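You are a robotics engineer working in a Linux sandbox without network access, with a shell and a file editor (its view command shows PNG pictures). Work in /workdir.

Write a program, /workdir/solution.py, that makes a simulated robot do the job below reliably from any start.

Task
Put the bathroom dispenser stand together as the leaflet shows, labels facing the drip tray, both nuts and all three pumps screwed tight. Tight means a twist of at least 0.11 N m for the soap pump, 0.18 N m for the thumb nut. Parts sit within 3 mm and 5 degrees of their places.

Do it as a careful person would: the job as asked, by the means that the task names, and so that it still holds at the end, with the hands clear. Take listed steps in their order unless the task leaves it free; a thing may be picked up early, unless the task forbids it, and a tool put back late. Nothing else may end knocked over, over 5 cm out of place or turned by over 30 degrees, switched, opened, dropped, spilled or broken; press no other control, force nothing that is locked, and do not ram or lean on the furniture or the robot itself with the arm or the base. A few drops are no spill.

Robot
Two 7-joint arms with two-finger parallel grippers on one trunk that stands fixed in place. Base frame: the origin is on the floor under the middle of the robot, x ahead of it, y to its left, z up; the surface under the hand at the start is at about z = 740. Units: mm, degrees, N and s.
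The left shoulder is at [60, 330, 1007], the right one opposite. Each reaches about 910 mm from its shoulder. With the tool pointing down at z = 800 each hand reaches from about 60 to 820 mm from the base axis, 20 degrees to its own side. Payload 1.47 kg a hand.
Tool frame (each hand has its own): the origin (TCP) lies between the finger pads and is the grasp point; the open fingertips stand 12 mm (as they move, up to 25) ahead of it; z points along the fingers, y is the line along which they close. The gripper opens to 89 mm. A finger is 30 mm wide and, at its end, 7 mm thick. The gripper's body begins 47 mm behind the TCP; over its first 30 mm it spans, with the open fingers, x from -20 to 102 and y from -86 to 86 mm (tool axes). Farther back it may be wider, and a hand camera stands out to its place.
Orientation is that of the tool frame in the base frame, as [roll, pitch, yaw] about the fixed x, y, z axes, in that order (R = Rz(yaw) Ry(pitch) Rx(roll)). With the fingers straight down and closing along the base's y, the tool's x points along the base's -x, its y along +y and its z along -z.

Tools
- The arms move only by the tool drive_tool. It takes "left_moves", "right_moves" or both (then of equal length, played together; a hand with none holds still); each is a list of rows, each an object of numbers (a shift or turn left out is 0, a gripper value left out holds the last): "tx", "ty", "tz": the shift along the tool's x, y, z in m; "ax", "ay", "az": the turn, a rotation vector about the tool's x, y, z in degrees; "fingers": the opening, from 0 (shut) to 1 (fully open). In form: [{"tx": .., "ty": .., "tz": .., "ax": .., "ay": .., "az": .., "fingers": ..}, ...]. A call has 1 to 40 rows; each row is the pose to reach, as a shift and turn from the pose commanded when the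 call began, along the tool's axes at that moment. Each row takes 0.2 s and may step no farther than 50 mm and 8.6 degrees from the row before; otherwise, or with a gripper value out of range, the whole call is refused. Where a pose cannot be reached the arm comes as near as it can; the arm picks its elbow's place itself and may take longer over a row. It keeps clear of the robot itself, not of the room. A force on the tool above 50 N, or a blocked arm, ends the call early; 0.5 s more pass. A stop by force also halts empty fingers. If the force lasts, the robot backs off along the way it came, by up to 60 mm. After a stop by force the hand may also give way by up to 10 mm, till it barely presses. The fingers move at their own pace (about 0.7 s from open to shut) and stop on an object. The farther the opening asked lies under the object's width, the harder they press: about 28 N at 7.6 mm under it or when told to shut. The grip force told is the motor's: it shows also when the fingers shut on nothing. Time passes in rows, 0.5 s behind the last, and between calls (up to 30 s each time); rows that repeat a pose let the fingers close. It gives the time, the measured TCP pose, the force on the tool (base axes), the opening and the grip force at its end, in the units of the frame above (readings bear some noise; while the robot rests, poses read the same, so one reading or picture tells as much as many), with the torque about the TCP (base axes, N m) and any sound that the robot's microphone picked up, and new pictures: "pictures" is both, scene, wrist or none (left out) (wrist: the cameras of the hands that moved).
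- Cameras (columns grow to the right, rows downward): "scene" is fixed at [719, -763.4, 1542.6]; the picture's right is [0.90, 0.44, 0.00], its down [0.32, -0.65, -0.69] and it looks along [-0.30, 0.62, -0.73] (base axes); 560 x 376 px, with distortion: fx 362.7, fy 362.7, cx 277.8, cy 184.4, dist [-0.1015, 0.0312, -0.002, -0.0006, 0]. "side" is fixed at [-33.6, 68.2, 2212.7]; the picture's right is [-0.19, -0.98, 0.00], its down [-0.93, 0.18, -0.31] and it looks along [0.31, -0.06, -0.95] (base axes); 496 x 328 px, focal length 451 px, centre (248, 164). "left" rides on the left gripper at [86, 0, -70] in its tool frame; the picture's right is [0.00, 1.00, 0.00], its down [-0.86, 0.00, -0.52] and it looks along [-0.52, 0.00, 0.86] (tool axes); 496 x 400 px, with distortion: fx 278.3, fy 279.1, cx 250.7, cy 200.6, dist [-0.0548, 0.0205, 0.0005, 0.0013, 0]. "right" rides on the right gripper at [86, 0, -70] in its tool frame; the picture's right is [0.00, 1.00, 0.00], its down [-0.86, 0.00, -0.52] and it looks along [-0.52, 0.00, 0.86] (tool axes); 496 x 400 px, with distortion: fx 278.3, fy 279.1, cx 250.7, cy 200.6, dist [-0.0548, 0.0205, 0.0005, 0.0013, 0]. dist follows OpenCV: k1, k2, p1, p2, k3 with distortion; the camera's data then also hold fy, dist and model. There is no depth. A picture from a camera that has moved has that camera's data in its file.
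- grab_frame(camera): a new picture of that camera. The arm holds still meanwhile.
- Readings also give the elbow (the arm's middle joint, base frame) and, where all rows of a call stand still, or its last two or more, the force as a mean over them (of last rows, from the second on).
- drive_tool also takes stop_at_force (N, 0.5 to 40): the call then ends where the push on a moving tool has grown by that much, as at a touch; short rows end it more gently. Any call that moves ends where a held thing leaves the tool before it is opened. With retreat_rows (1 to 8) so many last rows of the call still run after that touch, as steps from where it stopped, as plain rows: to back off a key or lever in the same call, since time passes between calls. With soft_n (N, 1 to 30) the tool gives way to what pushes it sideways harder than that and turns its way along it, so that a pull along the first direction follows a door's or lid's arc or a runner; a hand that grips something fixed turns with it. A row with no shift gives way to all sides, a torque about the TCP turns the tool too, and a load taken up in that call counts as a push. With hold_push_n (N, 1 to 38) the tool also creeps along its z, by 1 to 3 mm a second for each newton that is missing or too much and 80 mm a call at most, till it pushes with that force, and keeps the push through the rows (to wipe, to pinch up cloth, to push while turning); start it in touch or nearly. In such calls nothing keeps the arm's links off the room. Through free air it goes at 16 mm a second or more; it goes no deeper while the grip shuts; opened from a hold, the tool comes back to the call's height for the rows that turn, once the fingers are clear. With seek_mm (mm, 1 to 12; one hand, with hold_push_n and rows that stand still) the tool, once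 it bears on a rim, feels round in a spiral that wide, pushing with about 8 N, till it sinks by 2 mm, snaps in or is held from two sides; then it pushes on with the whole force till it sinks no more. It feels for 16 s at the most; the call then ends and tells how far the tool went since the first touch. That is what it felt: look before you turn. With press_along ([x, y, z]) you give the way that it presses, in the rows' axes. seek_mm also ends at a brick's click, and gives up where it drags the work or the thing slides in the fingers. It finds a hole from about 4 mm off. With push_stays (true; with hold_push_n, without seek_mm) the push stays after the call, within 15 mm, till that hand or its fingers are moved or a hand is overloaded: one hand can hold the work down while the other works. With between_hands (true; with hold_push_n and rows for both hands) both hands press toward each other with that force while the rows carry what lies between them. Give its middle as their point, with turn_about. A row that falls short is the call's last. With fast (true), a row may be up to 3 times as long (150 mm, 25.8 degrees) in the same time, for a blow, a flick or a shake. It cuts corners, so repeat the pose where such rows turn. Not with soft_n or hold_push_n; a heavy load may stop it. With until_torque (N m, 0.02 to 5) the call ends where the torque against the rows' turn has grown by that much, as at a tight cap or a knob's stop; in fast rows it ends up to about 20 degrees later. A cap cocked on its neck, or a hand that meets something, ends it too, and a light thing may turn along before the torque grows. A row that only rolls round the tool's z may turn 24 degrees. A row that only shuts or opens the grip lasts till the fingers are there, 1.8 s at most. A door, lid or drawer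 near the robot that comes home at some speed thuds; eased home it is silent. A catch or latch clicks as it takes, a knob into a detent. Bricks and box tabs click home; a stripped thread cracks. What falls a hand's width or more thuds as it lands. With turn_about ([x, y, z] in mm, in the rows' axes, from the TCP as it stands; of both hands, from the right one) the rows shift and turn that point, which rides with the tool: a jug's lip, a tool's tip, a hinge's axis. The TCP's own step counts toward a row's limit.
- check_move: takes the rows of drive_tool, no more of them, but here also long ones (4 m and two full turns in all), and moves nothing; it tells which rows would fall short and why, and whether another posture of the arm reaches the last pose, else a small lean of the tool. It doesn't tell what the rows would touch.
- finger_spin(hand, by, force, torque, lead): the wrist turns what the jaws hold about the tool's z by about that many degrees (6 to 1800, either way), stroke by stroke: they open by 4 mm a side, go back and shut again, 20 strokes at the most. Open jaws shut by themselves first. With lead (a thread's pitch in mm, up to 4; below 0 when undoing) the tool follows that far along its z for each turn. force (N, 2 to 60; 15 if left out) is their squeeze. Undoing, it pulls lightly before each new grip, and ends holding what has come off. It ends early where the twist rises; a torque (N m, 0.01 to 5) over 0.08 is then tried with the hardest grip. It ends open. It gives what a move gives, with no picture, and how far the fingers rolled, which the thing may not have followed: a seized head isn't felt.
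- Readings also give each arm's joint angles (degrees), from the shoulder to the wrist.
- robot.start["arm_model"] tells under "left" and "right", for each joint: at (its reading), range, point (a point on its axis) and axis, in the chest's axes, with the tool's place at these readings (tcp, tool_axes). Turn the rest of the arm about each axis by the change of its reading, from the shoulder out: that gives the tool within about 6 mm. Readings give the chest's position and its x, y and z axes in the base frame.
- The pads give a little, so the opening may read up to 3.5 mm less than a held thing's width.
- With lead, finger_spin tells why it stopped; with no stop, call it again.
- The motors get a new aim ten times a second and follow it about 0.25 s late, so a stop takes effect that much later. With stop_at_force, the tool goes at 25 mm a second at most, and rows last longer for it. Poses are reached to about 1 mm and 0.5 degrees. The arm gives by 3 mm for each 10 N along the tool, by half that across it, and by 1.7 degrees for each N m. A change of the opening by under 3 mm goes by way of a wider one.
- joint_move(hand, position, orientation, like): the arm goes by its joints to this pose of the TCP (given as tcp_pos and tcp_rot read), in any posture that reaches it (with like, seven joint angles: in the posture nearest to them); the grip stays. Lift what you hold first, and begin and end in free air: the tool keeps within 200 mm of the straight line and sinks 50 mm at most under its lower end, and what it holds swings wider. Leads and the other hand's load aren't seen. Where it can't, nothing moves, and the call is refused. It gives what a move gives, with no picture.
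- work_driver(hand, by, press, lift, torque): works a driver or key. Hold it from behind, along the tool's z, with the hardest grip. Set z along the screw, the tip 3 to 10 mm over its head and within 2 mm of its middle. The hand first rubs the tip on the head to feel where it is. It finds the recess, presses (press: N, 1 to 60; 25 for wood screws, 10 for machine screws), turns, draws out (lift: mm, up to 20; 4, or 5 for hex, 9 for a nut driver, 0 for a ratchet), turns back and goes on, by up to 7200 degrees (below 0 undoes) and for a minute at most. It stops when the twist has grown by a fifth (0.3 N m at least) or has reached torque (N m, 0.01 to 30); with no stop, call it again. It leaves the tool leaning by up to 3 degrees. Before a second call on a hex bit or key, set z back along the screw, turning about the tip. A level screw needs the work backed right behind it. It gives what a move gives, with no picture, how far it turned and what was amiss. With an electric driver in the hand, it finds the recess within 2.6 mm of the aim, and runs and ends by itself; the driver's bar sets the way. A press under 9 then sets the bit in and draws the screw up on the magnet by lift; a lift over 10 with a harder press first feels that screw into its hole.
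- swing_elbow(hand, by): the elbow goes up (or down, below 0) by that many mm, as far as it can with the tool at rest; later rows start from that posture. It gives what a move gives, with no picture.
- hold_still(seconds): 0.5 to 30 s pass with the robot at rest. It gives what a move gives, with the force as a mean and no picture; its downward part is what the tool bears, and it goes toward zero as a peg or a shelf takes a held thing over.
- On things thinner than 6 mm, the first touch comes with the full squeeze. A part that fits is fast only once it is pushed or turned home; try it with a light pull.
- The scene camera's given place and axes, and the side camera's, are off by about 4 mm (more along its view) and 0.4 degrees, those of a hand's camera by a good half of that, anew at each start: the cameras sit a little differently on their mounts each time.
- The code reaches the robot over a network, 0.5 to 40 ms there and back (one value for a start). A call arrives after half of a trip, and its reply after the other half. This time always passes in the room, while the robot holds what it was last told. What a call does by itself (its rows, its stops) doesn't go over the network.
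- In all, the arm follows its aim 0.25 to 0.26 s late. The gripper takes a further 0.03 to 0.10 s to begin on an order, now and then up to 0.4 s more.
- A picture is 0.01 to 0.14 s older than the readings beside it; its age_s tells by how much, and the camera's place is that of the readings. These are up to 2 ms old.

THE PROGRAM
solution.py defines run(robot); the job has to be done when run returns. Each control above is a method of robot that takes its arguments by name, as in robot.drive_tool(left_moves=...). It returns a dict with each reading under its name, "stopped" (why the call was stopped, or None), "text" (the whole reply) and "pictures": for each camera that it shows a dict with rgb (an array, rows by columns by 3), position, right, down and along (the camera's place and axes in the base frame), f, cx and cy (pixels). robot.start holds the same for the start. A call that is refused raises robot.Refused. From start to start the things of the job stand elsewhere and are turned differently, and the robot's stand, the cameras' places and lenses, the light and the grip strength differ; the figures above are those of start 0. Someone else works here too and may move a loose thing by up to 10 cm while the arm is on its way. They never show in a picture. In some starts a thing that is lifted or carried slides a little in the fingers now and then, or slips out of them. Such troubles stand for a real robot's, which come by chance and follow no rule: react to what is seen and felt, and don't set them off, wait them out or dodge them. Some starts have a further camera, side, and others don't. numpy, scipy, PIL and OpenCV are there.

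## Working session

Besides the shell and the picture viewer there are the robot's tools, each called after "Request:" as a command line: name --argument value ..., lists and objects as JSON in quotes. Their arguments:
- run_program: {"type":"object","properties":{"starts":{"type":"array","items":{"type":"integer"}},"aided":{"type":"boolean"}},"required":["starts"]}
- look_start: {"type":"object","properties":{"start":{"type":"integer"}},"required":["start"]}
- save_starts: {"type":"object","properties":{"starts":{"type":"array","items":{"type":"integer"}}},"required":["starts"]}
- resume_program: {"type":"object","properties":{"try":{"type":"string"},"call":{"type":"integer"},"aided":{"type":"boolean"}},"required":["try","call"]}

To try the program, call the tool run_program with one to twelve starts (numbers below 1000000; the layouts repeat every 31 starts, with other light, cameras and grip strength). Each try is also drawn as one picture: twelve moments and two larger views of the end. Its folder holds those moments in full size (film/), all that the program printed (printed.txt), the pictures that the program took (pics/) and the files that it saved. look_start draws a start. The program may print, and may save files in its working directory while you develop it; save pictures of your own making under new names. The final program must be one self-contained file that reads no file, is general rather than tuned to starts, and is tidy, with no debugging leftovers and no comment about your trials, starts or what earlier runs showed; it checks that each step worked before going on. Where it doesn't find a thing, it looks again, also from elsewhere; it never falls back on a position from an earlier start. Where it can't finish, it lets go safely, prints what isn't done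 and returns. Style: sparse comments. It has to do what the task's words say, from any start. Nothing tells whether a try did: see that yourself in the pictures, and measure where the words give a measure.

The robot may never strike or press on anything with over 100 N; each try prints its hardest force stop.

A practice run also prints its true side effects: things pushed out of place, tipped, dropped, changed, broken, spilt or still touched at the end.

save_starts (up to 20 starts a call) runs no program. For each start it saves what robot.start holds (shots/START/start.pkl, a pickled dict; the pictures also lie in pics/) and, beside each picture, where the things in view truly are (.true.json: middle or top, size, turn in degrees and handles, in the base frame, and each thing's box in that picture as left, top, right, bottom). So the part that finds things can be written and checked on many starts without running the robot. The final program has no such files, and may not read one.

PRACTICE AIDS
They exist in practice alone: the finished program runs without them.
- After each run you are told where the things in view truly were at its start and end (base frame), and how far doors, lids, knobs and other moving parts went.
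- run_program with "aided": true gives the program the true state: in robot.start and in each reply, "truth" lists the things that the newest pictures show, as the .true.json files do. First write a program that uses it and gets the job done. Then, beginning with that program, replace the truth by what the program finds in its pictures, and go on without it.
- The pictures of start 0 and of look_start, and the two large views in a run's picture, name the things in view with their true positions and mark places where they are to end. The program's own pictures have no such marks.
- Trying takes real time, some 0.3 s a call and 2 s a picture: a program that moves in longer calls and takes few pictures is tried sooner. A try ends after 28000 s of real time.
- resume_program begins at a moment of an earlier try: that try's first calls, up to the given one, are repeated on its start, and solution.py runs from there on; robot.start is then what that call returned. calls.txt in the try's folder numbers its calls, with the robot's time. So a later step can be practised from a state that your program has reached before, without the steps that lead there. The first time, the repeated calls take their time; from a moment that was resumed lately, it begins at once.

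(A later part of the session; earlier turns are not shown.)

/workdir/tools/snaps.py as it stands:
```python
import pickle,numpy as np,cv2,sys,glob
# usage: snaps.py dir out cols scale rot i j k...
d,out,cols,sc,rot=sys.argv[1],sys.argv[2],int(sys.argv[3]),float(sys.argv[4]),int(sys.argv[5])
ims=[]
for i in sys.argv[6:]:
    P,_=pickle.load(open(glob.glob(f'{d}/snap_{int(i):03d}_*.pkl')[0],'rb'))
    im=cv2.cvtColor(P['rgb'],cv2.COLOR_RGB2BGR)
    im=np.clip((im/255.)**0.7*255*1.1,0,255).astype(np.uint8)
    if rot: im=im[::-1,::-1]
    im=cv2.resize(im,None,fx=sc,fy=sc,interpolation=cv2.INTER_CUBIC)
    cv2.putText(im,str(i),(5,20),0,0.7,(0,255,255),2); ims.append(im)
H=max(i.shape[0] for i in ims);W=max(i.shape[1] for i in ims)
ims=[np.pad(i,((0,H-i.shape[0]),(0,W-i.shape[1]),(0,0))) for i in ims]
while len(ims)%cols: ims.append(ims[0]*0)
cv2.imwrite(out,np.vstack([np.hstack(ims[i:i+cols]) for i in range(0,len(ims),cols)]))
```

View /workdir/view/a.png

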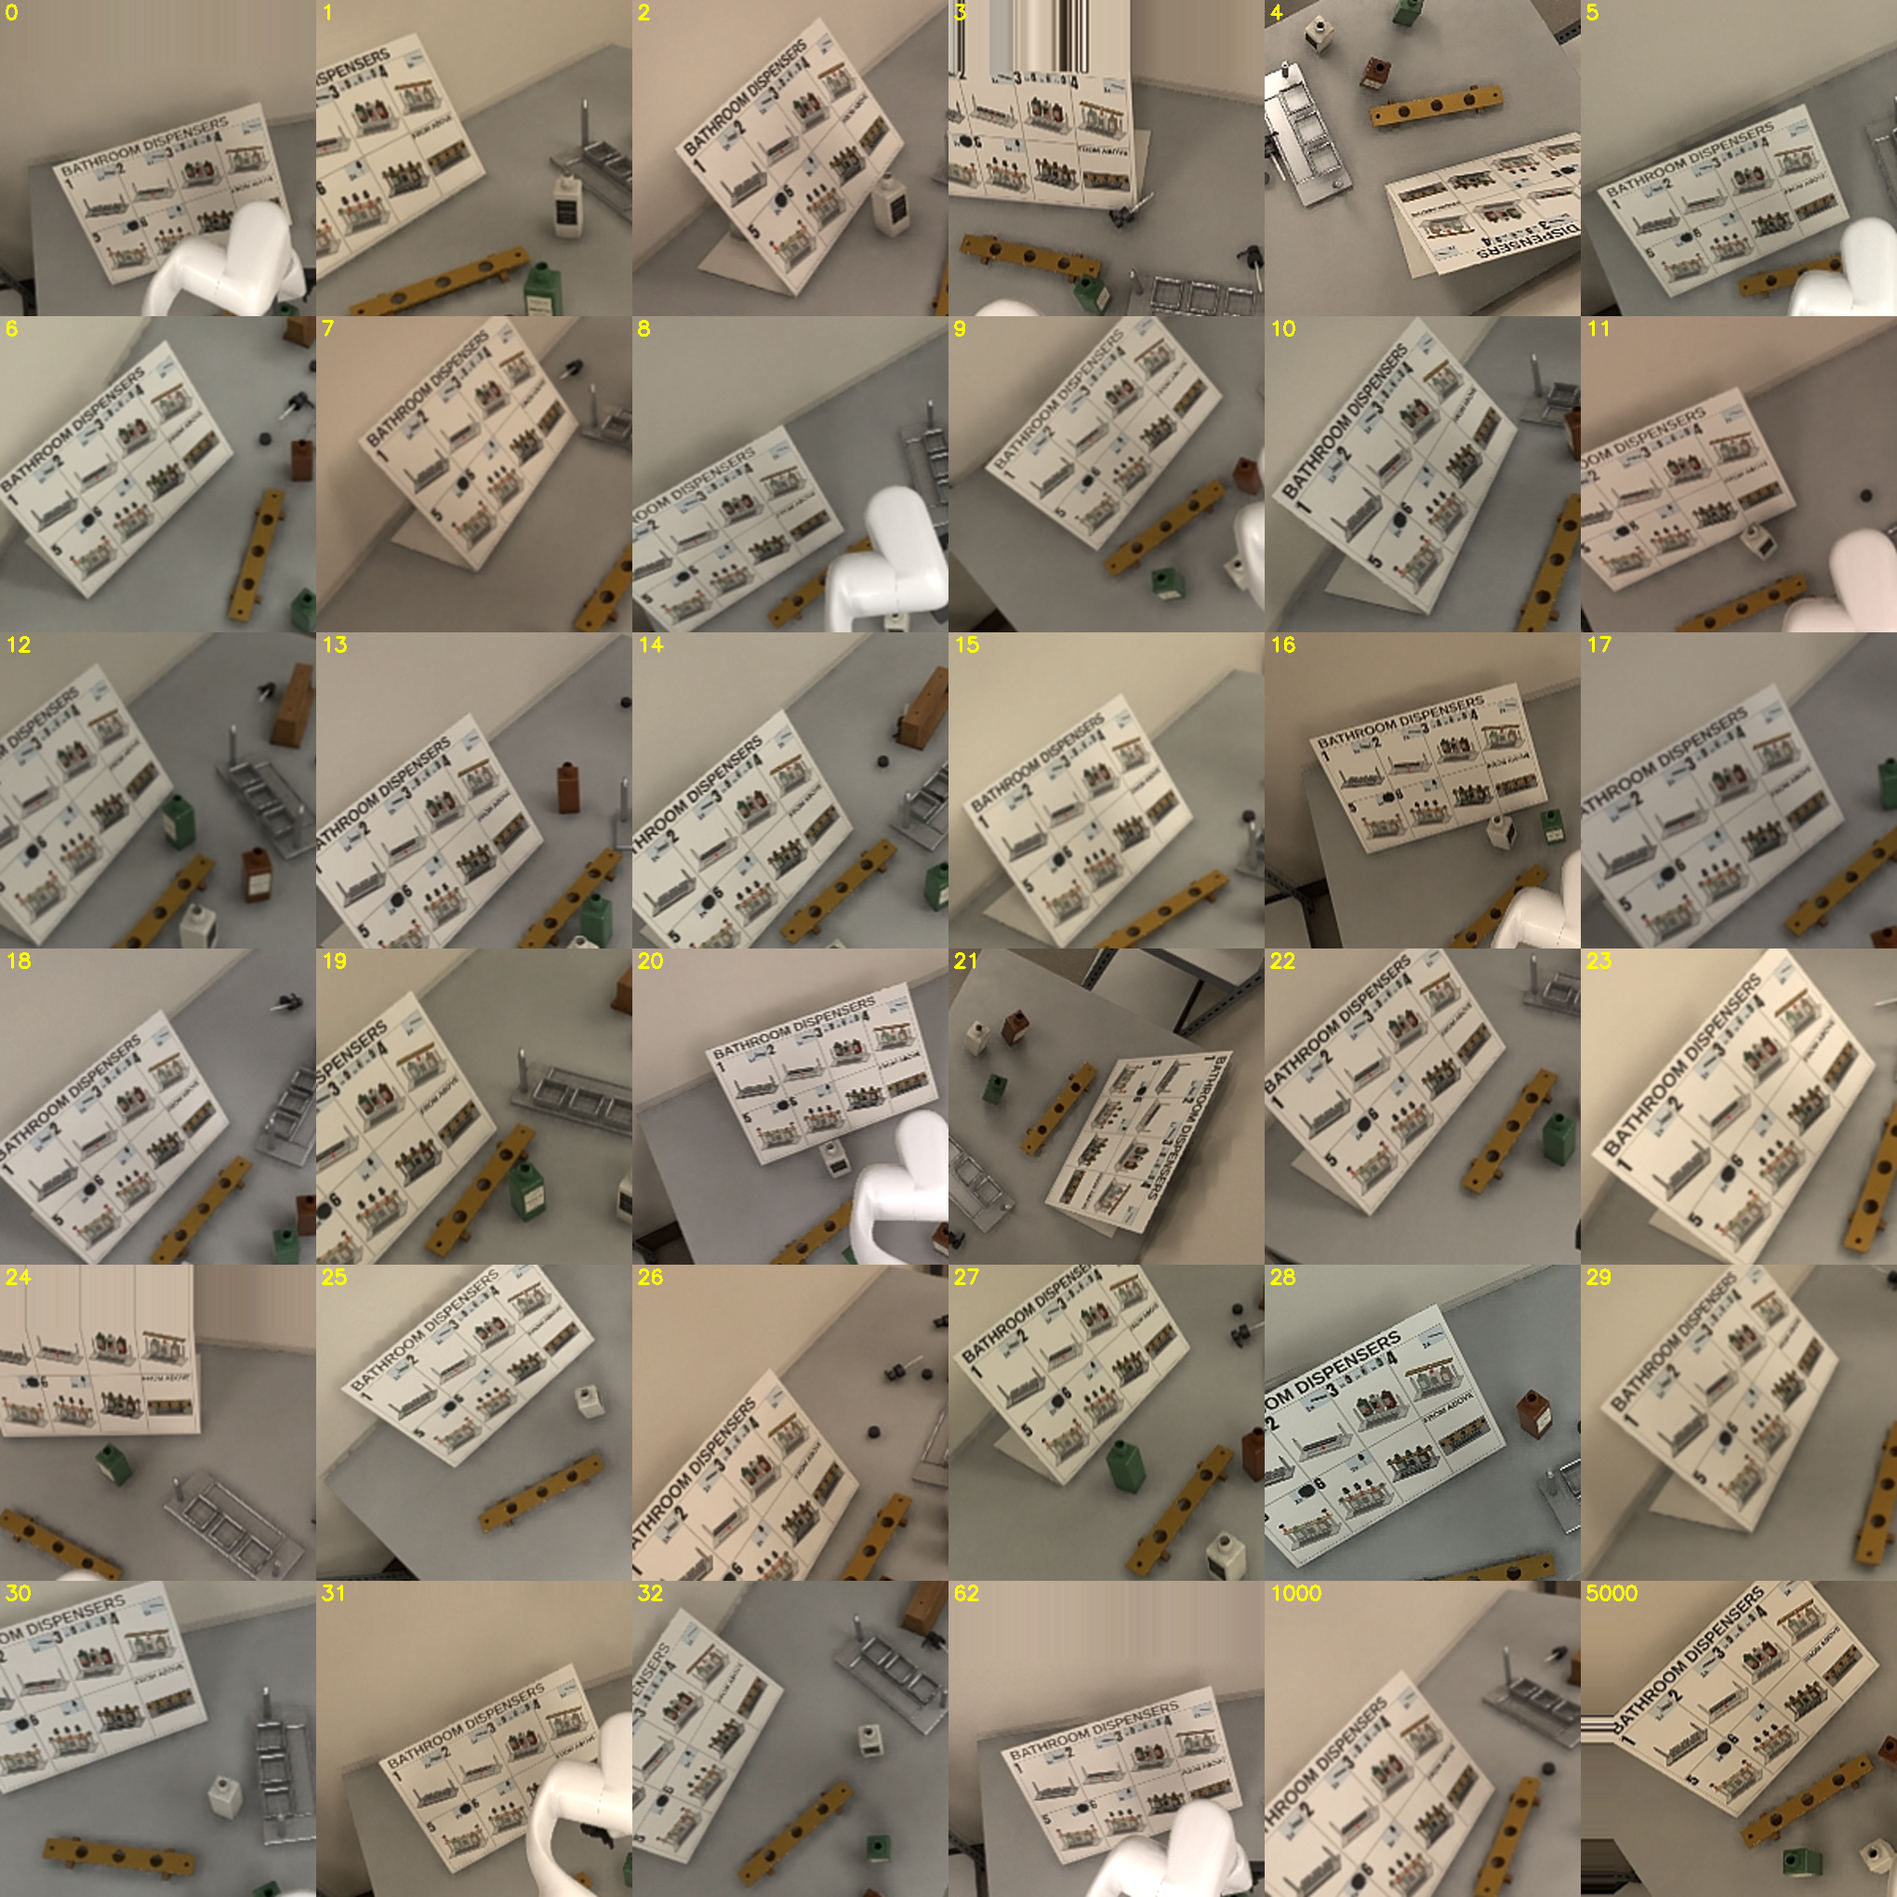

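```bash
cd /workdir; cat > src/x_base.py <<'E'
import numpy as np, cv2, pickle, time
from scipy.spatial.transform import Rotation as Rot
def unit(v): v=np.asarray(v,float); return v/np.linalg.norm(v)
def Rz(a): return Rot.from_euler('z',a,degrees=True).as_matrix()
def Ry(a): return Rot.from_euler('y',a,degrees=True).as_matrix()
def Rx(a): return Rot.from_euler('x',a,degrees=True).as_matrix()
DOWN=np.diag([-1.,1,-1])
CAMP=np.array([86.,0,-70]); CAMA=unit([-0.517,0,0.856])
class Kin:
    def __init__(s,m,chest):
        s.at=np.array(m['at']); s.lim=np.array(m['range']); a=np.array(m['axis']); s.a=a/np.linalg.norm(a,axis=1,keepdims=True)
        s.p=np.array(m['point'])+chest; s.tcp=np.array(m['tcp'])+chest; s.R=Rot.from_matrix(np.array(m['tool_axes']).T).as_matrix(); s.sg=np.sign(s.a[0,2])
    def fk(s,q):
        R=np.eye(3);t=np.zeros(3);P=[];A=[]
        for a,p,d in zip(s.a,s.p,np.radians(q-s.at)):
            P.append(R@p+t);A.append(R@a);r=Rot.from_rotvec(a*d).as_matrix();t=t+R@(p-r@p);R=R@r
        return R@s.tcp+t,R@s.R,np.array(P),np.array(A)
    def ik(s,p,R):
        d=p-R[:,2]*247-s.p[0]; az=np.degrees(np.arctan2(d[1],d[0])); best=None
        for q7 in (0,120,-120):
            q=np.array([az*s.sg,10,0,100,0,70,q7],float)
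            for i in range(60):
                x,Rq,P,A=s.fk(q); e=np.r_[(p-x)/300,Rot.from_matrix(R@Rq.T).as_rotvec()]
                J=np.r_[np.cross(A,x-P).T/300,A.T]; Ji=J.T@np.linalg.inv(J@J.T+1e-4*np.eye(6))
                n=np.zeros(7); n[2]=-np.radians(q[2])*.5*(i<45)
                dq=Ji@e+(np.eye(7)-Ji@J)@n; dq*=min(1,.4/max(1e-9,abs(dq).max()))
                q=q+np.degrees(dq); q[6]=(q[6]+180)%360-180; q[:6]=np.clip(q[:6],s.lim[:6,0]+2,s.lim[:6,1]-2)
            if np.linalg.norm(e)<2e-3: return q
        return None
class X:
    def __init__(s,robot):
        s.r=robot; s.last=dict(robot.start); s.n=0
        s.k={h:Kin(robot.start['arm_model'][h],np.array([0,0,1007.])) for h in('left','right')} if 'arm_model' in robot.start else None
    def pose(s,h):
        return np.array(s.last[h+'_tcp_pos'],float),Rot.from_euler('xyz',s.last[h+'_tcp_rot'],degrees=True).as_matrix()
    def call(s,name,**k):
        o=getattr(s.r,name)(**k); s.last.update(o); return o
    def rep(s,h,what,p,R,o):
        p1,R1=s.pose(h); L=s.last
        print(f"{L['time_s']:.1f}",h,what,np.round(p,1),'err',(p1-p).round(1),Rot.from_matrix(R1@R.T).as_rotvec(degrees=True).round(1),o['stopped'],'q',np.round(L[h+'_joint angles']).astype(int),'F',L[h+'_ft_force'],L[h+'_torque'],'w',L[h+'_grip_width'],L[h+'_gripper_force'],s.extra(o))
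    def extra(s,o):
        return [l for l in o['text'].split('\n') if not l.startswith(('time_s','left_','right_','chest','left joints','right joints'))]
    def jm(s,h,p,R):
        p=np.array(p,float); q=s.k[h].ik(p,R)
        if q is None: print('NO IK',p); return None
        try: o=s.call('joint_move',hand=h,position=p.tolist(),orientation=Rot.from_matrix(R).as_euler('xyz',degrees=True).tolist(),like=q.tolist())
        except s.r.Refused as e: print('REFUSED',p,q.round(),e); return None
        s.rep(h,f'jm {q.round().astype(int)}',p,R,o); return o
    def rows(s,h,rows,**k):
        o=s.call('drive_tool',**{h+'_moves':rows},**k); s.rep(h,'rows',*s.pose(h),o); return o
    def grip(s,h,w,n=1): return s.rows(h,[{'fingers':w/89}]*n)
    def go(s,h,p=None,R=None,f=None,step=45,**k):
        p0,R0=s.pose(h)
        p=p0 if p is None else np.array(p,float); R=R0 if R is None else R
        d=R0.T@(p-p0); w=Rot.from_matrix(R0.T@R).as_rotvec(degrees=True)
        n=int(max(np.linalg.norm(d)/step,np.linalg.norm(w)/8,0))+1
        rows=[]
        for i in range(1,n+1):
            t=i/n; r=dict(zip(('tx','ty','tz','ax','ay','az'),map(float,[*(d*t/1000),*(w*t)])))
            if f is not None: r['fingers']=f/89
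            rows.append(r)
        o=s.call('drive_tool',**{h+'_moves':rows},**k); s.rep(h,'go',p,R,o)
        return o
    def snap(s,c,tag=''):
        o=s.call('grab_frame',camera=c); P=o['pictures'][c]
        pickle.dump((P,{k:v for k,v in s.last.items() if k not in('pictures',)}),open(f'snap_{s.n:03d}_{c}{tag}.pkl','wb')); print('snap',s.n,c); s.n+=1
        return P
    def truth(s,name=None):
        T=[t for t in s.last.get('truth',[]) if name is None or name in t['name']]
        for t in T: print('   T',t['name'],t['centre'],t['yaw'],t['tilt'],t['foot_top_z'],{k:v for k,v in t.items() if k not in('name','centre','yaw','tilt','foot_top_z','size')})
        return T
    def look(s,h,target,dist,yaw,elev,tag=''):
        R=Rz(yaw)@Ry(-(90-elev-31.1))@DOWN
        p=np.array(target)-dist*(R@CAMA)-R@CAMP
        if s.jm(h,p,R): return s.snap(h,tag)
E
cat > src/e2.py <<'E'
def run(robot):
    x=X(robot); t0=time.time()
    x.jm('left',[400,350,1100],Rz(90)@DOWN)
    x.jm('left',[400,450,1100],Rz(180)@DOWN)
    x.jm('right',[450,-200,1050],Rz(90)@DOWN)
    S=[570,-117,790]
    for yaw,el,d in ((60,60,280),(106,60,280),(150,60,280),(196,70,280),(240,65,280),(286,60,280),(320,60,280),(16,55,300),(196,88,330),(106,88,300)):
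        x.look('right',S,d,yaw,el)
    x.jm('right',[450,-250,1000],Rz(180)@DOWN)
    P=np.array([450,-250,1000.]);R=Rz(180)@DOWN
    for i in range(3): x.go('right',P,R)
    for d in (0.3,0.3,0.3,-0.3,-0.3,-0.3,1,-1,0): x.rows('right',[{'tx':d/1000}])
    x.go('right',P+[0,0,-100],R); x.go('right',P+[0,0,-100],R)
    x.call('hold_still',seconds=1); x.rep('right','hold',*x.pose('right'),x.last)
    x.jm('right',[450,-150,1050],Rz(180)@DOWN)
    x.look('left',[450,-150,1130],330,-90,5)
    x.grip('right',40); x.snap('left'); x.snap('right')
    x.jm('right',[450,-150,1050],Rz(90)@DOWN); x.snap('left')
    x.grip('right',89); x.snap('left')
    x.grip('right',0); x.snap('left'); x.snap('right'); x.grip('right',50)
    x.jm('left',[400,450,1100],Rz(180)@DOWN)
    a=np.radians(-164); u=np.array([np.cos(a),np.sin(a),0]); v=np.array([-u[1],u[0],0])
    c=np.array([570,-117,0.])+v*20
    R=Rz(-164)@DOWN
    x.grip('right',80)
    x.jm('right',c+[0,0,950],R)
    x.go('right',c+[0,0,800],R); x.snap('right')
    x.go('right',c+[0,0,776],R,stop_at_force=8); x.snap('right')
    x.grip('right',0)
    x.call('hold_still',seconds=1); x.rep('right','hold',*x.pose('right'),x.last)
    x.go('right',x.pose('right')[0]+[0,0,25],step=5)
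    x.call('hold_still',seconds=1); x.rep('right','hold',*x.pose('right'),x.last)
    x.snap('right'); x.snap('scene'); x.truth('stand')
    x.go('right',x.pose('right')[0]+[0,70,0],step=10)
    x.go('right',x.pose('right')[0]+[0,0,-25],step=5)
    x.grip('right',80)
    x.go('right',x.pose('right')[0]+[0,0,200]); x.snap('right'); x.truth('stand')
    print(time.time()-t0)
E
cat src/x_base.py src/e2.py > solution.py
```

```text
(no output)
```

Request:
run_program --starts '[0]' --aided true

```text
start 0: the program ran to its end; ended at 79 s after 71 calls; force stops 0; side effects: none; picture: runs/006_start0/film.png
truly, at the start (base frame, mm): dispenser stand middle [570.0, -117.0, 803.0], turned -164.0 degrees; shampoo bottle middle [448.0, 69.0, 798.0], turned 142.0 degrees; conditioner bottle middle [325.0, 187.0, 798.0], turned 67.0 degrees; body wash bottle middle [322.0, 4.0, 798.0], turned 33.0 degrees; lock bar middle [442.0, 298.0, 757.0], turned -71.0 degrees; drip tray middle [405.0, -347.0, 748.0], turned -100.0 degrees; soap pump middle [386.0, -110.0, 758.0], turned -139.0 degrees; soap pump middle [451.0, -365.0, 752.0], turned -16.0 degrees; soap pump middle [692.0, -329.0, 758.0], turned -159.0 degrees; thumb nut middle [389.0, -489.0, 749.0], turned -35.0 degrees; thumb nut middle [746.0, -365.0, 749.0], turned 141.0 degrees; pump holder middle [532.0, -360.0, 779.0], turned -90.0 degrees; bar rest middle [442.0, 298.0, 747.0], turned -71.0 degrees
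truly, at the end (base frame, mm): dispenser stand middle [564.0, -46.0, 803.0], turned -164.0 degrees; shampoo bottle middle [448.0, 69.0, 798.0], turned 142.0 degrees; conditioner bottle middle [325.0, 187.0, 798.0], turned 67.0 degrees; body wash bottle middle [322.0, 4.0, 798.0], turned 33.0 degrees; lock bar middle [442.0, 298.0, 757.0], turned -71.0 degrees; drip tray middle [405.0, -347.0, 748.0], turned -100.0 degrees; soap pump middle [386.0, -110.0, 758.0], turned -139.0 degrees; soap pump middle [451.0, -365.0, 752.0], turned -16.0 degrees; soap pump middle [692.0, -329.0, 758.0], turned -159.0 degrees; thumb nut middle [389.0, -489.0, 749.0], turned -35.0 degrees; thumb nut middle [746.0, -365.0, 749.0], turned 141.0 degrees; pump holder middle [532.0, -360.0, 779.0], turned -90.0 degrees; leaflet middle [748.0, 244.0, 873.0], turned -79.0 degrees; bar rest middle [442.0, 298.0, 747.0], turned -71.0 degrees
.9 -150.  1050.5] err [0. 0. 0.] [0. 0. 0.] None q [ 22 -10   2 114   0  76 114] F [-0.6, -0.2, 0.5] [-0.01, 0.03, 0.03] w 49.8 0.1 []
58.8 left jm [-19 -22   0 117   0  85 -19] [ 400.  450. 1100.] err [ 0.   0.4 -0.1] [-0.2 -0.1 -0.1] None q [-18 -22  -1 117   0  85 -19] F [0.4, 0.2, 0.1] [0.01, 0.03, -0.02] w 88.7 0.1 []
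59.9 right rows [ 449.9 -150.  1050.5] err [0. 0. 0.] [0. 0. 0.] None q [ 22 -10   2 114   0  76 114] F [-0.9, 1.5, -1.1] [0.0, -0.02, 0.02] w 79.6 0.0 []
62.8 right jm [21 16  0 99  0 65  5] [ 575.5 -136.2  950. ] err [-0.1  0.1  0.2] [ 0.   0.2 -0. ] None q [18 16  3 99 -1 65  5] F [-0.2, -0.7, 0.3] [-0.03, 0.02, 0.02] w 79.6 0.0 []
64.2 right go [ 575.5 -136.2  800. ] err [ 0.7 -3.1 -2.3] [-0.3 -0.1 -0.1] None q [ 20  28   0 109   0  43   5] F [-0.7, -0.1, -0.2] [-0.01, -0.02, 0.01] w 79.6 0.2 []
snap 17 right
65.6 right go [ 575.5 -136.2  776. ] err [0.6 1.3 0. ] [ 0.4 -0.3 -0.1] None q [ 20  30   0 109   0  40   5] F [0.2, 0.3, -0.7] [0.01, 0.04, 0.0] w 79.6 0.1 []
snap 18 right
67.2 right rows [ 576.3 -135.6  776.7] err [0. 0. 0.] [0. 0. 0.] None q [ 20  30   1 109   1  40   4] F [0.3, -1.8, -0.3] [0.31, -0.05, -0.25] w 58.9 27.5 []
68.8 right hold [ 576.4 -135.6  776.8] err [0. 0. 0.] [0. 0. 0.] None q [ 20  30   1 109   1  40   4] F [0.4, -3.1, -0.4] [0.38, 0.03, -0.17] w 58.9 26.9 []
70.4 right go [ 576.4 -135.6  801.8] err [ -5.8   0.3 -15.2] [-1.6  0.4  0.4] None q [ 21  29   0 109  -1  42   6] F [0.2, -0.2, -30.9] [-0.53, -0.2, -0.01] w 54.5 27.8 []
71.9 right hold [ 571.2 -134.7  795.5] err [0. 0. 0.] [0. 0. 0.] None q [ 20  28   0 109   0  44   5] F [0.3, 0.8, -29.2] [-0.48, -0.15, -0.02] w 54.5 27.5 []
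snap 19 right
snap 20 scene
   T dispenser stand [564.0, -113.0, 818.0] -164.0 1 [753.0, 883.0] {}
73.8 right go [571.2 -64.7 795.5] err [-0.7 -1.7  0.9] [ 0.1  0.  -0.1] None q [ 26  32   2 102  -1  47  12] F [0.5, -1.2, -28.0] [-0.47, -0.16, -0.01] w 54.5 27.8 []
75.4 right go [570.5 -66.4 771.4] err [1.4 0.7 9.2] [ 1. -0. -0.] None q [ 25  34   2 102   0  44  11] F [-6.8, -4.6, -12.2] [-0.54, 0.06, -0.17] w 54.5 27.4 []
77.3 right rows [571.4 -66.8 781.3] err [0. 0. 0.] [0. 0. 0.] None q [ 25  34   2 102   0  45  11] F [-0.4, 0.9, -0.6] [0.04, 0.01, -0.03] w 80.5 0.1 []
78.8 right go [571.4 -66.8 981.3] err [-0.9  6.  -2.2] [-0.5 -1.1  0.1] None q [26 20  3 89 -1 71 12] F [0.2, 0.4, -0.4] [0.0, -0.01, 0.01] w 80.5 0.1 []
snap 21 right
   T dispenser stand [564.0, -46.0, 803.0] -164.0 0 [740.0, 866.0] {}
79.87069058418274
```

```bash
cd /workdir; cat $(ls -d runs/* | tail -1)/printed.txt
```

```text
1.8 left jm [ -3 -26   0 120   0  86 -93] [ 400.  350. 1100.] err [0.  0.2 0.2] [ 0.  -0.2  0.4] None q [ -3 -26   0 120   0  86 -93] F [-0.4, -0.2, 0.6] [-0.01, -0.03, -0.03] w 88.7 0.1 []
4.0 left jm [-19 -22   0 117   0  85 -19] [ 400.  450. 1100.] err [-0.2  0.1 -0.3] [0.1 0.4 0.1] None q [-20 -22   1 117   0  86 -19] F [0.6, 0.8, 0.5] [-0.01, -0.01, -0.04] w 88.7 0.0 []
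9.6 right jm [ 18 -13   0 117   0  76 108] [ 450. -200. 1050.] err [-0.2 -0.1 -0.1] [-0.1 -0.   0.1] None q [ 21 -13  -2 117  -1  76 109] F [0.2, -0.7, 1.1] [0.0, -0.01, -0.01] w 89.0 0.0 []
11.1 right jm [ 19   9   0 107  -1  65 140] [ 542.3 -165.1  960.8] err [ 0.4  0.1 -0.6] [-0.   0.1 -0.1] None q [ 20   9  -1 107  -1  65 140] F [0.3, -0.3, 0.3] [-0.02, 0.0, -0.02] w 89.0 0.1 []
snap 0 right
12.8 right jm [17 15  0 98 -1 66 92] [ 585.3 -170.3  960.8] err [-0.1  0.1  0.1] [-0.   0.   0.3] None q [15 15  2 98 -2 66 92] F [0.3, -0.4, -0.1] [-0.01, 0.02, 0.01] w 89.0 0.2 []
snap 1 right
14.4 right jm [19 23  0 88 -1 68 49] [ 618.1 -144.7  960.8] err [ 0.3 -0.4  0.4] [ 0.1 -0.   0. ] None q [17 23  2 88 -2 68 49] F [0.6, -0.4, -0.1] [-0.03, -0.01, -0.01] w 89.0 0.2 []
snap 2 right
16.0 right jm [ 23  13   0 104  -2  52   8] [ 594.  -110.1  967.8] err [-0.2 -0.4  0.2] [-0.1  0.2  0. ] None q [ 21  13   2 104  -2  52   8] F [-0.2, -0.3, 1.1] [0.01, -0.05, 0.01] w 89.0 0.2 []
snap 3 right
17.7 right jm [ 24  19   0  95   4  62 -38] [590.2 -82.  965. ] err [ 0.  -0.6  0.4] [-0.3 -0.1 -0. ] None q [ 23  19   1  95   4  62 -38] F [-0.8, 0.0, -0.6] [0.0, -0.02, -0.03] w 89.0 0.2 []
snap 4 right
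19.2 right jm [ 28  18   0  95   1  67 -79] [554.7 -63.7 960.8] err [ 0.3 -0.1  0. ] [ 0.1 -0.2  0.2] None q [ 27  18   1  95   1  66 -78] F [0.0, 0.0, -0.3] [0.0, -0.02, -0.03] w 89.0 0.0 []
snap 5 right
20.7 right jm [  28   12    0  103    1   65 -113] [527.5 -81.3 960.8] err [-0.3  0.3 -0.4] [-0.   0.   0.2] None q [  27   12    0  103    1   65 -113] F [0.0, 0.4, -0.2] [-0.05, -0.01, 0.0] w 89.0 0.0 []
snap 6 right
22.6 right jm [  24   -3    0  120   -1   59 -172] [ 491.5 -139.5  971.7] err [-0.3 -0.1 -0.2] [ 0.2 -0.   0. ] None q [  22   -3    1  120    0   58 -172] F [0.0, -0.1, -0.1] [0.0, 0.01, -0.02] w 89.0 0.0 []
snap 7 right
27.0 right jm [ 24  -9   0 130  -8  31  13] [ 541.7 -125.1 1016.8] err [-0.1 -0.2 -0. ] [-0.1 -0.1 -0. ] None q [ 22  -9   2 130  -7  30  13] F [-0.6, -0.3, 0.1] [-0.04, 0.02, -0.02] w 89.0 0.0 []
snap 8 right
29.8 right jm [ 37  24   0  85 -27  84 117] [561.6 -87.7 986.8] err [ 0.4 -0.2  0.1] [-0.   0.2  0. ] None q [ 37  24   0  84 -27  84 117] F [-0.7, -0.8, -0.3] [-0.02, 0.02, 0.01] w 89.0 0.0 []
snap 9 right
32.7 right jm [ 12 -15   0 127   0  68  12] [ 450. -250. 1000.] err [ 0.1 -0.2 -0.3] [ 0.  -0.1  0.2] None q [ 14 -15  -2 127  -1  68  12] F [0.3, 0.7, -0.1] [-0.03, 0.02, -0.01] w 89.0 0.1 []
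33.4 right go [ 450. -250. 1000.] err [ 0.4 -0.1  0.7] [-0.1 -0.1 -0.3] None q [ 14 -15  -2 127  -1  68  12] F [-0.4, -0.1, -0.4] [0.02, -0.02, 0.03] w 89.0 0.0 []
34.1 right go [ 450. -250. 1000.] err [-0.2  0.9 -0.5] [-0.1 -0.   0.2] None q [ 14 -15  -2 127  -1  68  12] F [-0.3, 0.0, 1.0] [0.0, 0.03, -0.04] w 89.0 0.1 []
34.8 right go [ 450. -250. 1000.] err [ 0.5 -0.8 -0.4] [ 0.4  0.1 -0.3] None q [ 14 -15  -2 127   0  68  12] F [0.0, -0.1, 0.8] [-0.01, 0.03, -0.02] w 89.0 0.0 []
35.5 right rows [ 450.4 -250.5  999.5] err [0. 0. 0.] [0. 0. 0.] None q [ 14 -15  -2 127   0  68  12] F [0.7, 0.4, 0.3] [-0.01, 0.03, 0.02] w 89.0 0.0 []
36.2 right rows [ 450.3 -250.5  999.6] err [0. 0. 0.] [0. 0. 0.] None q [ 14 -15  -2 127   0  68  12] F [-0.4, 0.6, 0.4] [-0.03, 0.02, -0.03] w 89.0 0.0 []
36.9 right rows [ 450.4 -250.5  999.6] err [0. 0. 0.] [0. 0. 0.] None q [ 14 -15  -2 127   0  68  12] F [0.6, -0.7, 0.5] [-0.03, 0.01, 0.0] w 89.0 0.1 []
37.6 right rows [ 450.4 -250.5  999.6] err [0. 0. 0.] [0. 0. 0.] None q [ 14 -15  -2 127   0  68  12] F [0.9, 0.7, -0.1] [0.02, -0.03, 0.0] w 89.0 0.0 []
38.3 right rows [ 449.7 -250.9  999.8] err [0. 0. 0.] [0. 0. 0.] None q [ 14 -15  -2 127   0  68  12] F [0.8, 1.1, -0.3] [-0.03, 0.01, -0.02] w 89.0 0.1 []
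39.0 right rows [ 449.7 -250.9  999.7] err [0. 0. 0.] [0. 0. 0.] None q [ 14 -15  -2 127   0  68  12] F [-0.5, -0.1, -0.5] [-0.03, 0.01, 0.0] w 89.0 0.1 []
39.7 right rows [ 450.5 -250.3  999.7] err [0. 0. 0.] [0. 0. 0.] None q [ 14 -15  -2 127   0  68  12] F [-0.1, -0.3, 0.0] [-0.03, -0.03, 0.0] w 89.0 0.0 []
40.4 right rows [ 450.  -249.6  999.7] err [0. 0. 0.] [0. 0. 0.] None q [ 14 -15  -2 127   0  68  12] F [0.2, 0.1, 1.1] [-0.02, 0.03, 0.02] w 89.0 0.0 []
41.1 right rows [ 449.9 -249.6  999.6] err [0. 0. 0.] [0. 0. 0.] None q [ 14 -15  -2 127   0  68  12] F [-0.4, -0.3, 0.3] [0.03, -0.01, -0.01] w 89.0 0.0 []
42.2 right go [ 450. -250.  900.] err [-0.3 -1.8  1.1] [-0.1  0.1  0.2] None q [ 14  -9  -2 138   0  51  12] F [0.8, -0.7, 0.5] [0.01, 0.01, -0.02] w 89.0 0.1 []
42.9 right go [ 450. -250.  900.] err [ 0.9  0.  -0.4] [-0.1 -0.   0.3] None q [ 14  -8  -2 138   0  50  12] F [0.1, -0.2, -1.0] [-0.02, 0.01, 0.01] w 89.0 0.0 []
44.5 right hold [ 450.8 -250.1  899.6] err [0. 0. 0.] [0. 0. 0.] None q [ 14  -8  -2 138   0  50  12] F [-0.3, -0.5, -0.5] [-0.01, 0.01, 0.02] w 89.0 0.0 []
45.7 right jm [ 25 -10   0 114   0  76  25] [ 450. -150. 1050.] err [-0.2  0.3  0. ] [-0.1 -0.2  0.3] None q [ 25 -10   0 114   0  76  25] F [-0.3, -0.7, 0.1] [0.0, -0.01, -0.02] w 89.0 0.1 []
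48.6 left jm [ 11 -16   0 114  55  77  90] [ 450.    71.5 1186.8] err [ 0.  -0.6 -0.5] [0.2 0.2 0.1] None q [ 10 -16   1 114  55  77  90] F [0.3, 0.5, 0.6] [0.01, 0.01, 0.01] w 88.7 0.0 []
snap 10 left
49.7 right rows [ 449.8 -149.9 1050.3] err [0. 0. 0.] [0. 0. 0.] None q [ 25 -10   0 114   0  76  25] F [-1.1, -1.0, 0.1] [-0.01, -0.05, 0.01] w 40.0 0.1 []
snap 11 left
snap 12 right
52.3 right jm [ 25 -10   0 114   0  76 115] [ 450. -150. 1050.] err [-0.1 -0.1  0.5] [ 0.  -0.   0.1] None q [ 22 -10   2 114   0  76 114] F [-0.1, 0.2, 0.1] [0.0, 0.0, -0.01] w 40.0 0.0 []
snap 13 left
53.4 right rows [ 449.9 -150.  1050.5] err [0. 0. 0.] [0. 0. 0.] None q [ 22 -10   2 114   0  76 114] F [0.4, -0.4, 0.2] [0.05, 0.0, -0.03] w 88.4 0.0 []
snap 14 left
54.7 right rows [ 449.9 -150.  1050.5] err [0. 0. 0.] [0. 0. 0.] None q [ 22 -10   2 114   0  76 114] F [-0.1, -0.4, 0.3] [-0.02, 0.01, 0.01] w 0.1 21.8 []
snap 15 left
snap 16 right
55.9 right rows [ 449.9 -150.  1050.5] err [0. 0. 0.] [0. 0. 0.] None q [ 22 -10   2 114   0  76 114] F [-0.6, -0.2, 0.5] [-0.01, 0.03, 0.03] w 49.8 0.1 []
58.8 left jm [-19 -22   0 117   0  85 -19] [ 400.  450. 1100.] err [ 0.   0.4 -0.1] [-0.2 -0.1 -0.1] None q [-18 -22  -1 117   0  85 -19] F [0.4, 0.2, 0.1] [0.01, 0.03, -0.02] w 88.7 0.1 []
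59.9 right rows [ 449.9 -150.  1050.5] err [0. 0. 0.] [0. 0. 0.] None q [ 22 -10   2 114   0  76 114] F [-0.9, 1.5, -1.1] [0.0, -0.02, 0.02] w 79.6 0.0 []
62.8 right jm [21 16  0 99  0 65  5] [ 575.5 -136.2  950. ] err [-0.1  0.1  0.2] [ 0.   0.2 -0. ] None q [18 16  3 99 -1 65  5] F [-0.2, -0.7, 0.3] [-0.03, 0.02, 0.02] w 79.6 0.0 []
64.2 right go [ 575.5 -136.2  800. ] err [ 0.7 -3.1 -2.3] [-0.3 -0.1 -0.1] None q [ 20  28   0 109   0  43   5] F [-0.7, -0.1, -0.2] [-0.01, -0.02, 0.01] w 79.6 0.2 []
snap 17 right
65.6 right go [ 575.5 -136.2  776. ] err [0.6 1.3 0. ] [ 0.4 -0.3 -0.1] None q [ 20  30   0 109   0  40   5] F [0.2, 0.3, -0.7] [0.01, 0.04, 0.0] w 79.6 0.1 []
snap 18 right
67.2 right rows [ 576.3 -135.6  776.7] err [0. 0. 0.] [0. 0. 0.] None q [ 20  30   1 109   1  40   4] F [0.3, -1.8, -0.3] [0.31, -0.05, -0.25] w 58.9 27.5 []
68.8 right hold [ 576.4 -135.6  776.8] err [0. 0. 0.] [0. 0. 0.] None q [ 20  30   1 109   1  40   4] F [0.4, -3.1, -0.4] [0.38, 0.03, -0.17] w 58.9 26.9 []
70.4 right go [ 576.4 -135.6  801.8] err [ -5.8   0.3 -15.2] [-1.6  0.4  0.4] None q [ 21  29   0 109  -1  42   6] F [0.2, -0.2, -30.9] [-0.53, -0.2, -0.01] w 54.5 27.8 []
71.9 right hold [ 571.2 -134.7  795.5] err [0. 0. 0.] [0. 0. 0.] None q [ 20  28   0 109   0  44   5] F [0.3, 0.8, -29.2] [-0.48, -0.15, -0.02] w 54.5 27.5 []
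snap 19 right
snap 20 scene
   T dispenser stand [564.0, -113.0, 818.0] -164.0 1 [753.0, 883.0] {}
73.8 right go [571.2 -64.7 795.5] err [-0.7 -1.7  0.9] [ 0.1  0.  -0.1] None q [ 26  32   2 102  -1  47  12] F [0.5, -1.2, -28.0] [-0.47, -0.16, -0.01] w 54.5 27.8 []
75.4 right go [570.5 -66.4 771.4] err [1.4 0.7 9.2] [ 1. -0. -0.] None q [ 25  34   2 102   0  44  11] F [-6.8, -4.6, -12.2] [-0.54, 0.06, -0.17] w 54.5 27.4 []
77.3 right rows [571.4 -66.8 781.3] err [0. 0. 0.] [0. 0. 0.] None q [ 25  34   2 102   0  45  11] F [-0.4, 0.9, -0.6] [0.04, 0.01, -0.03] w 80.5 0.1 []
78.8 right go [571.4 -66.8 981.3] err [-0.9  6.  -2.2] [-0.5 -1.1  0.1] None q [26 20  3 89 -1 71 12] F [0.2, 0.4, -0.4] [0.0, -0.01, 0.01] w 80.5 0.1 []
snap 21 right
   T dispenser stand [564.0, -46.0, 803.0] -164.0 0 [740.0, 866.0] {}
79.87069058418274
```

View /workdir/runs/006_start0/film.png

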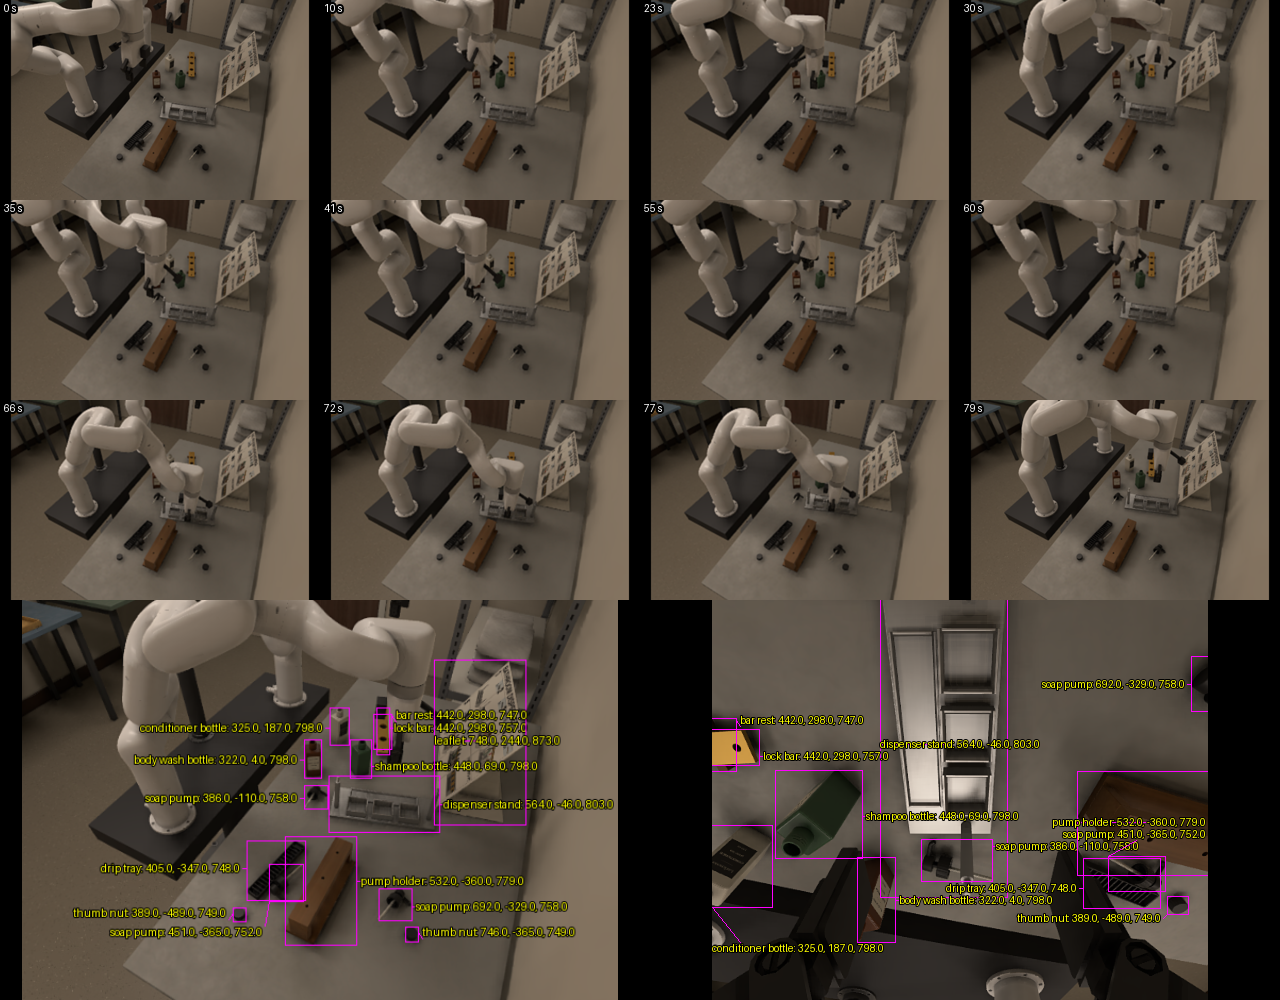

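```bash
cd /workdir; python3 tools/snaps.py runs/006_start0 view/a.png 3 1.3 0 10 11 13 14 15 16 17 18 19;
```

```text
(no output)
```

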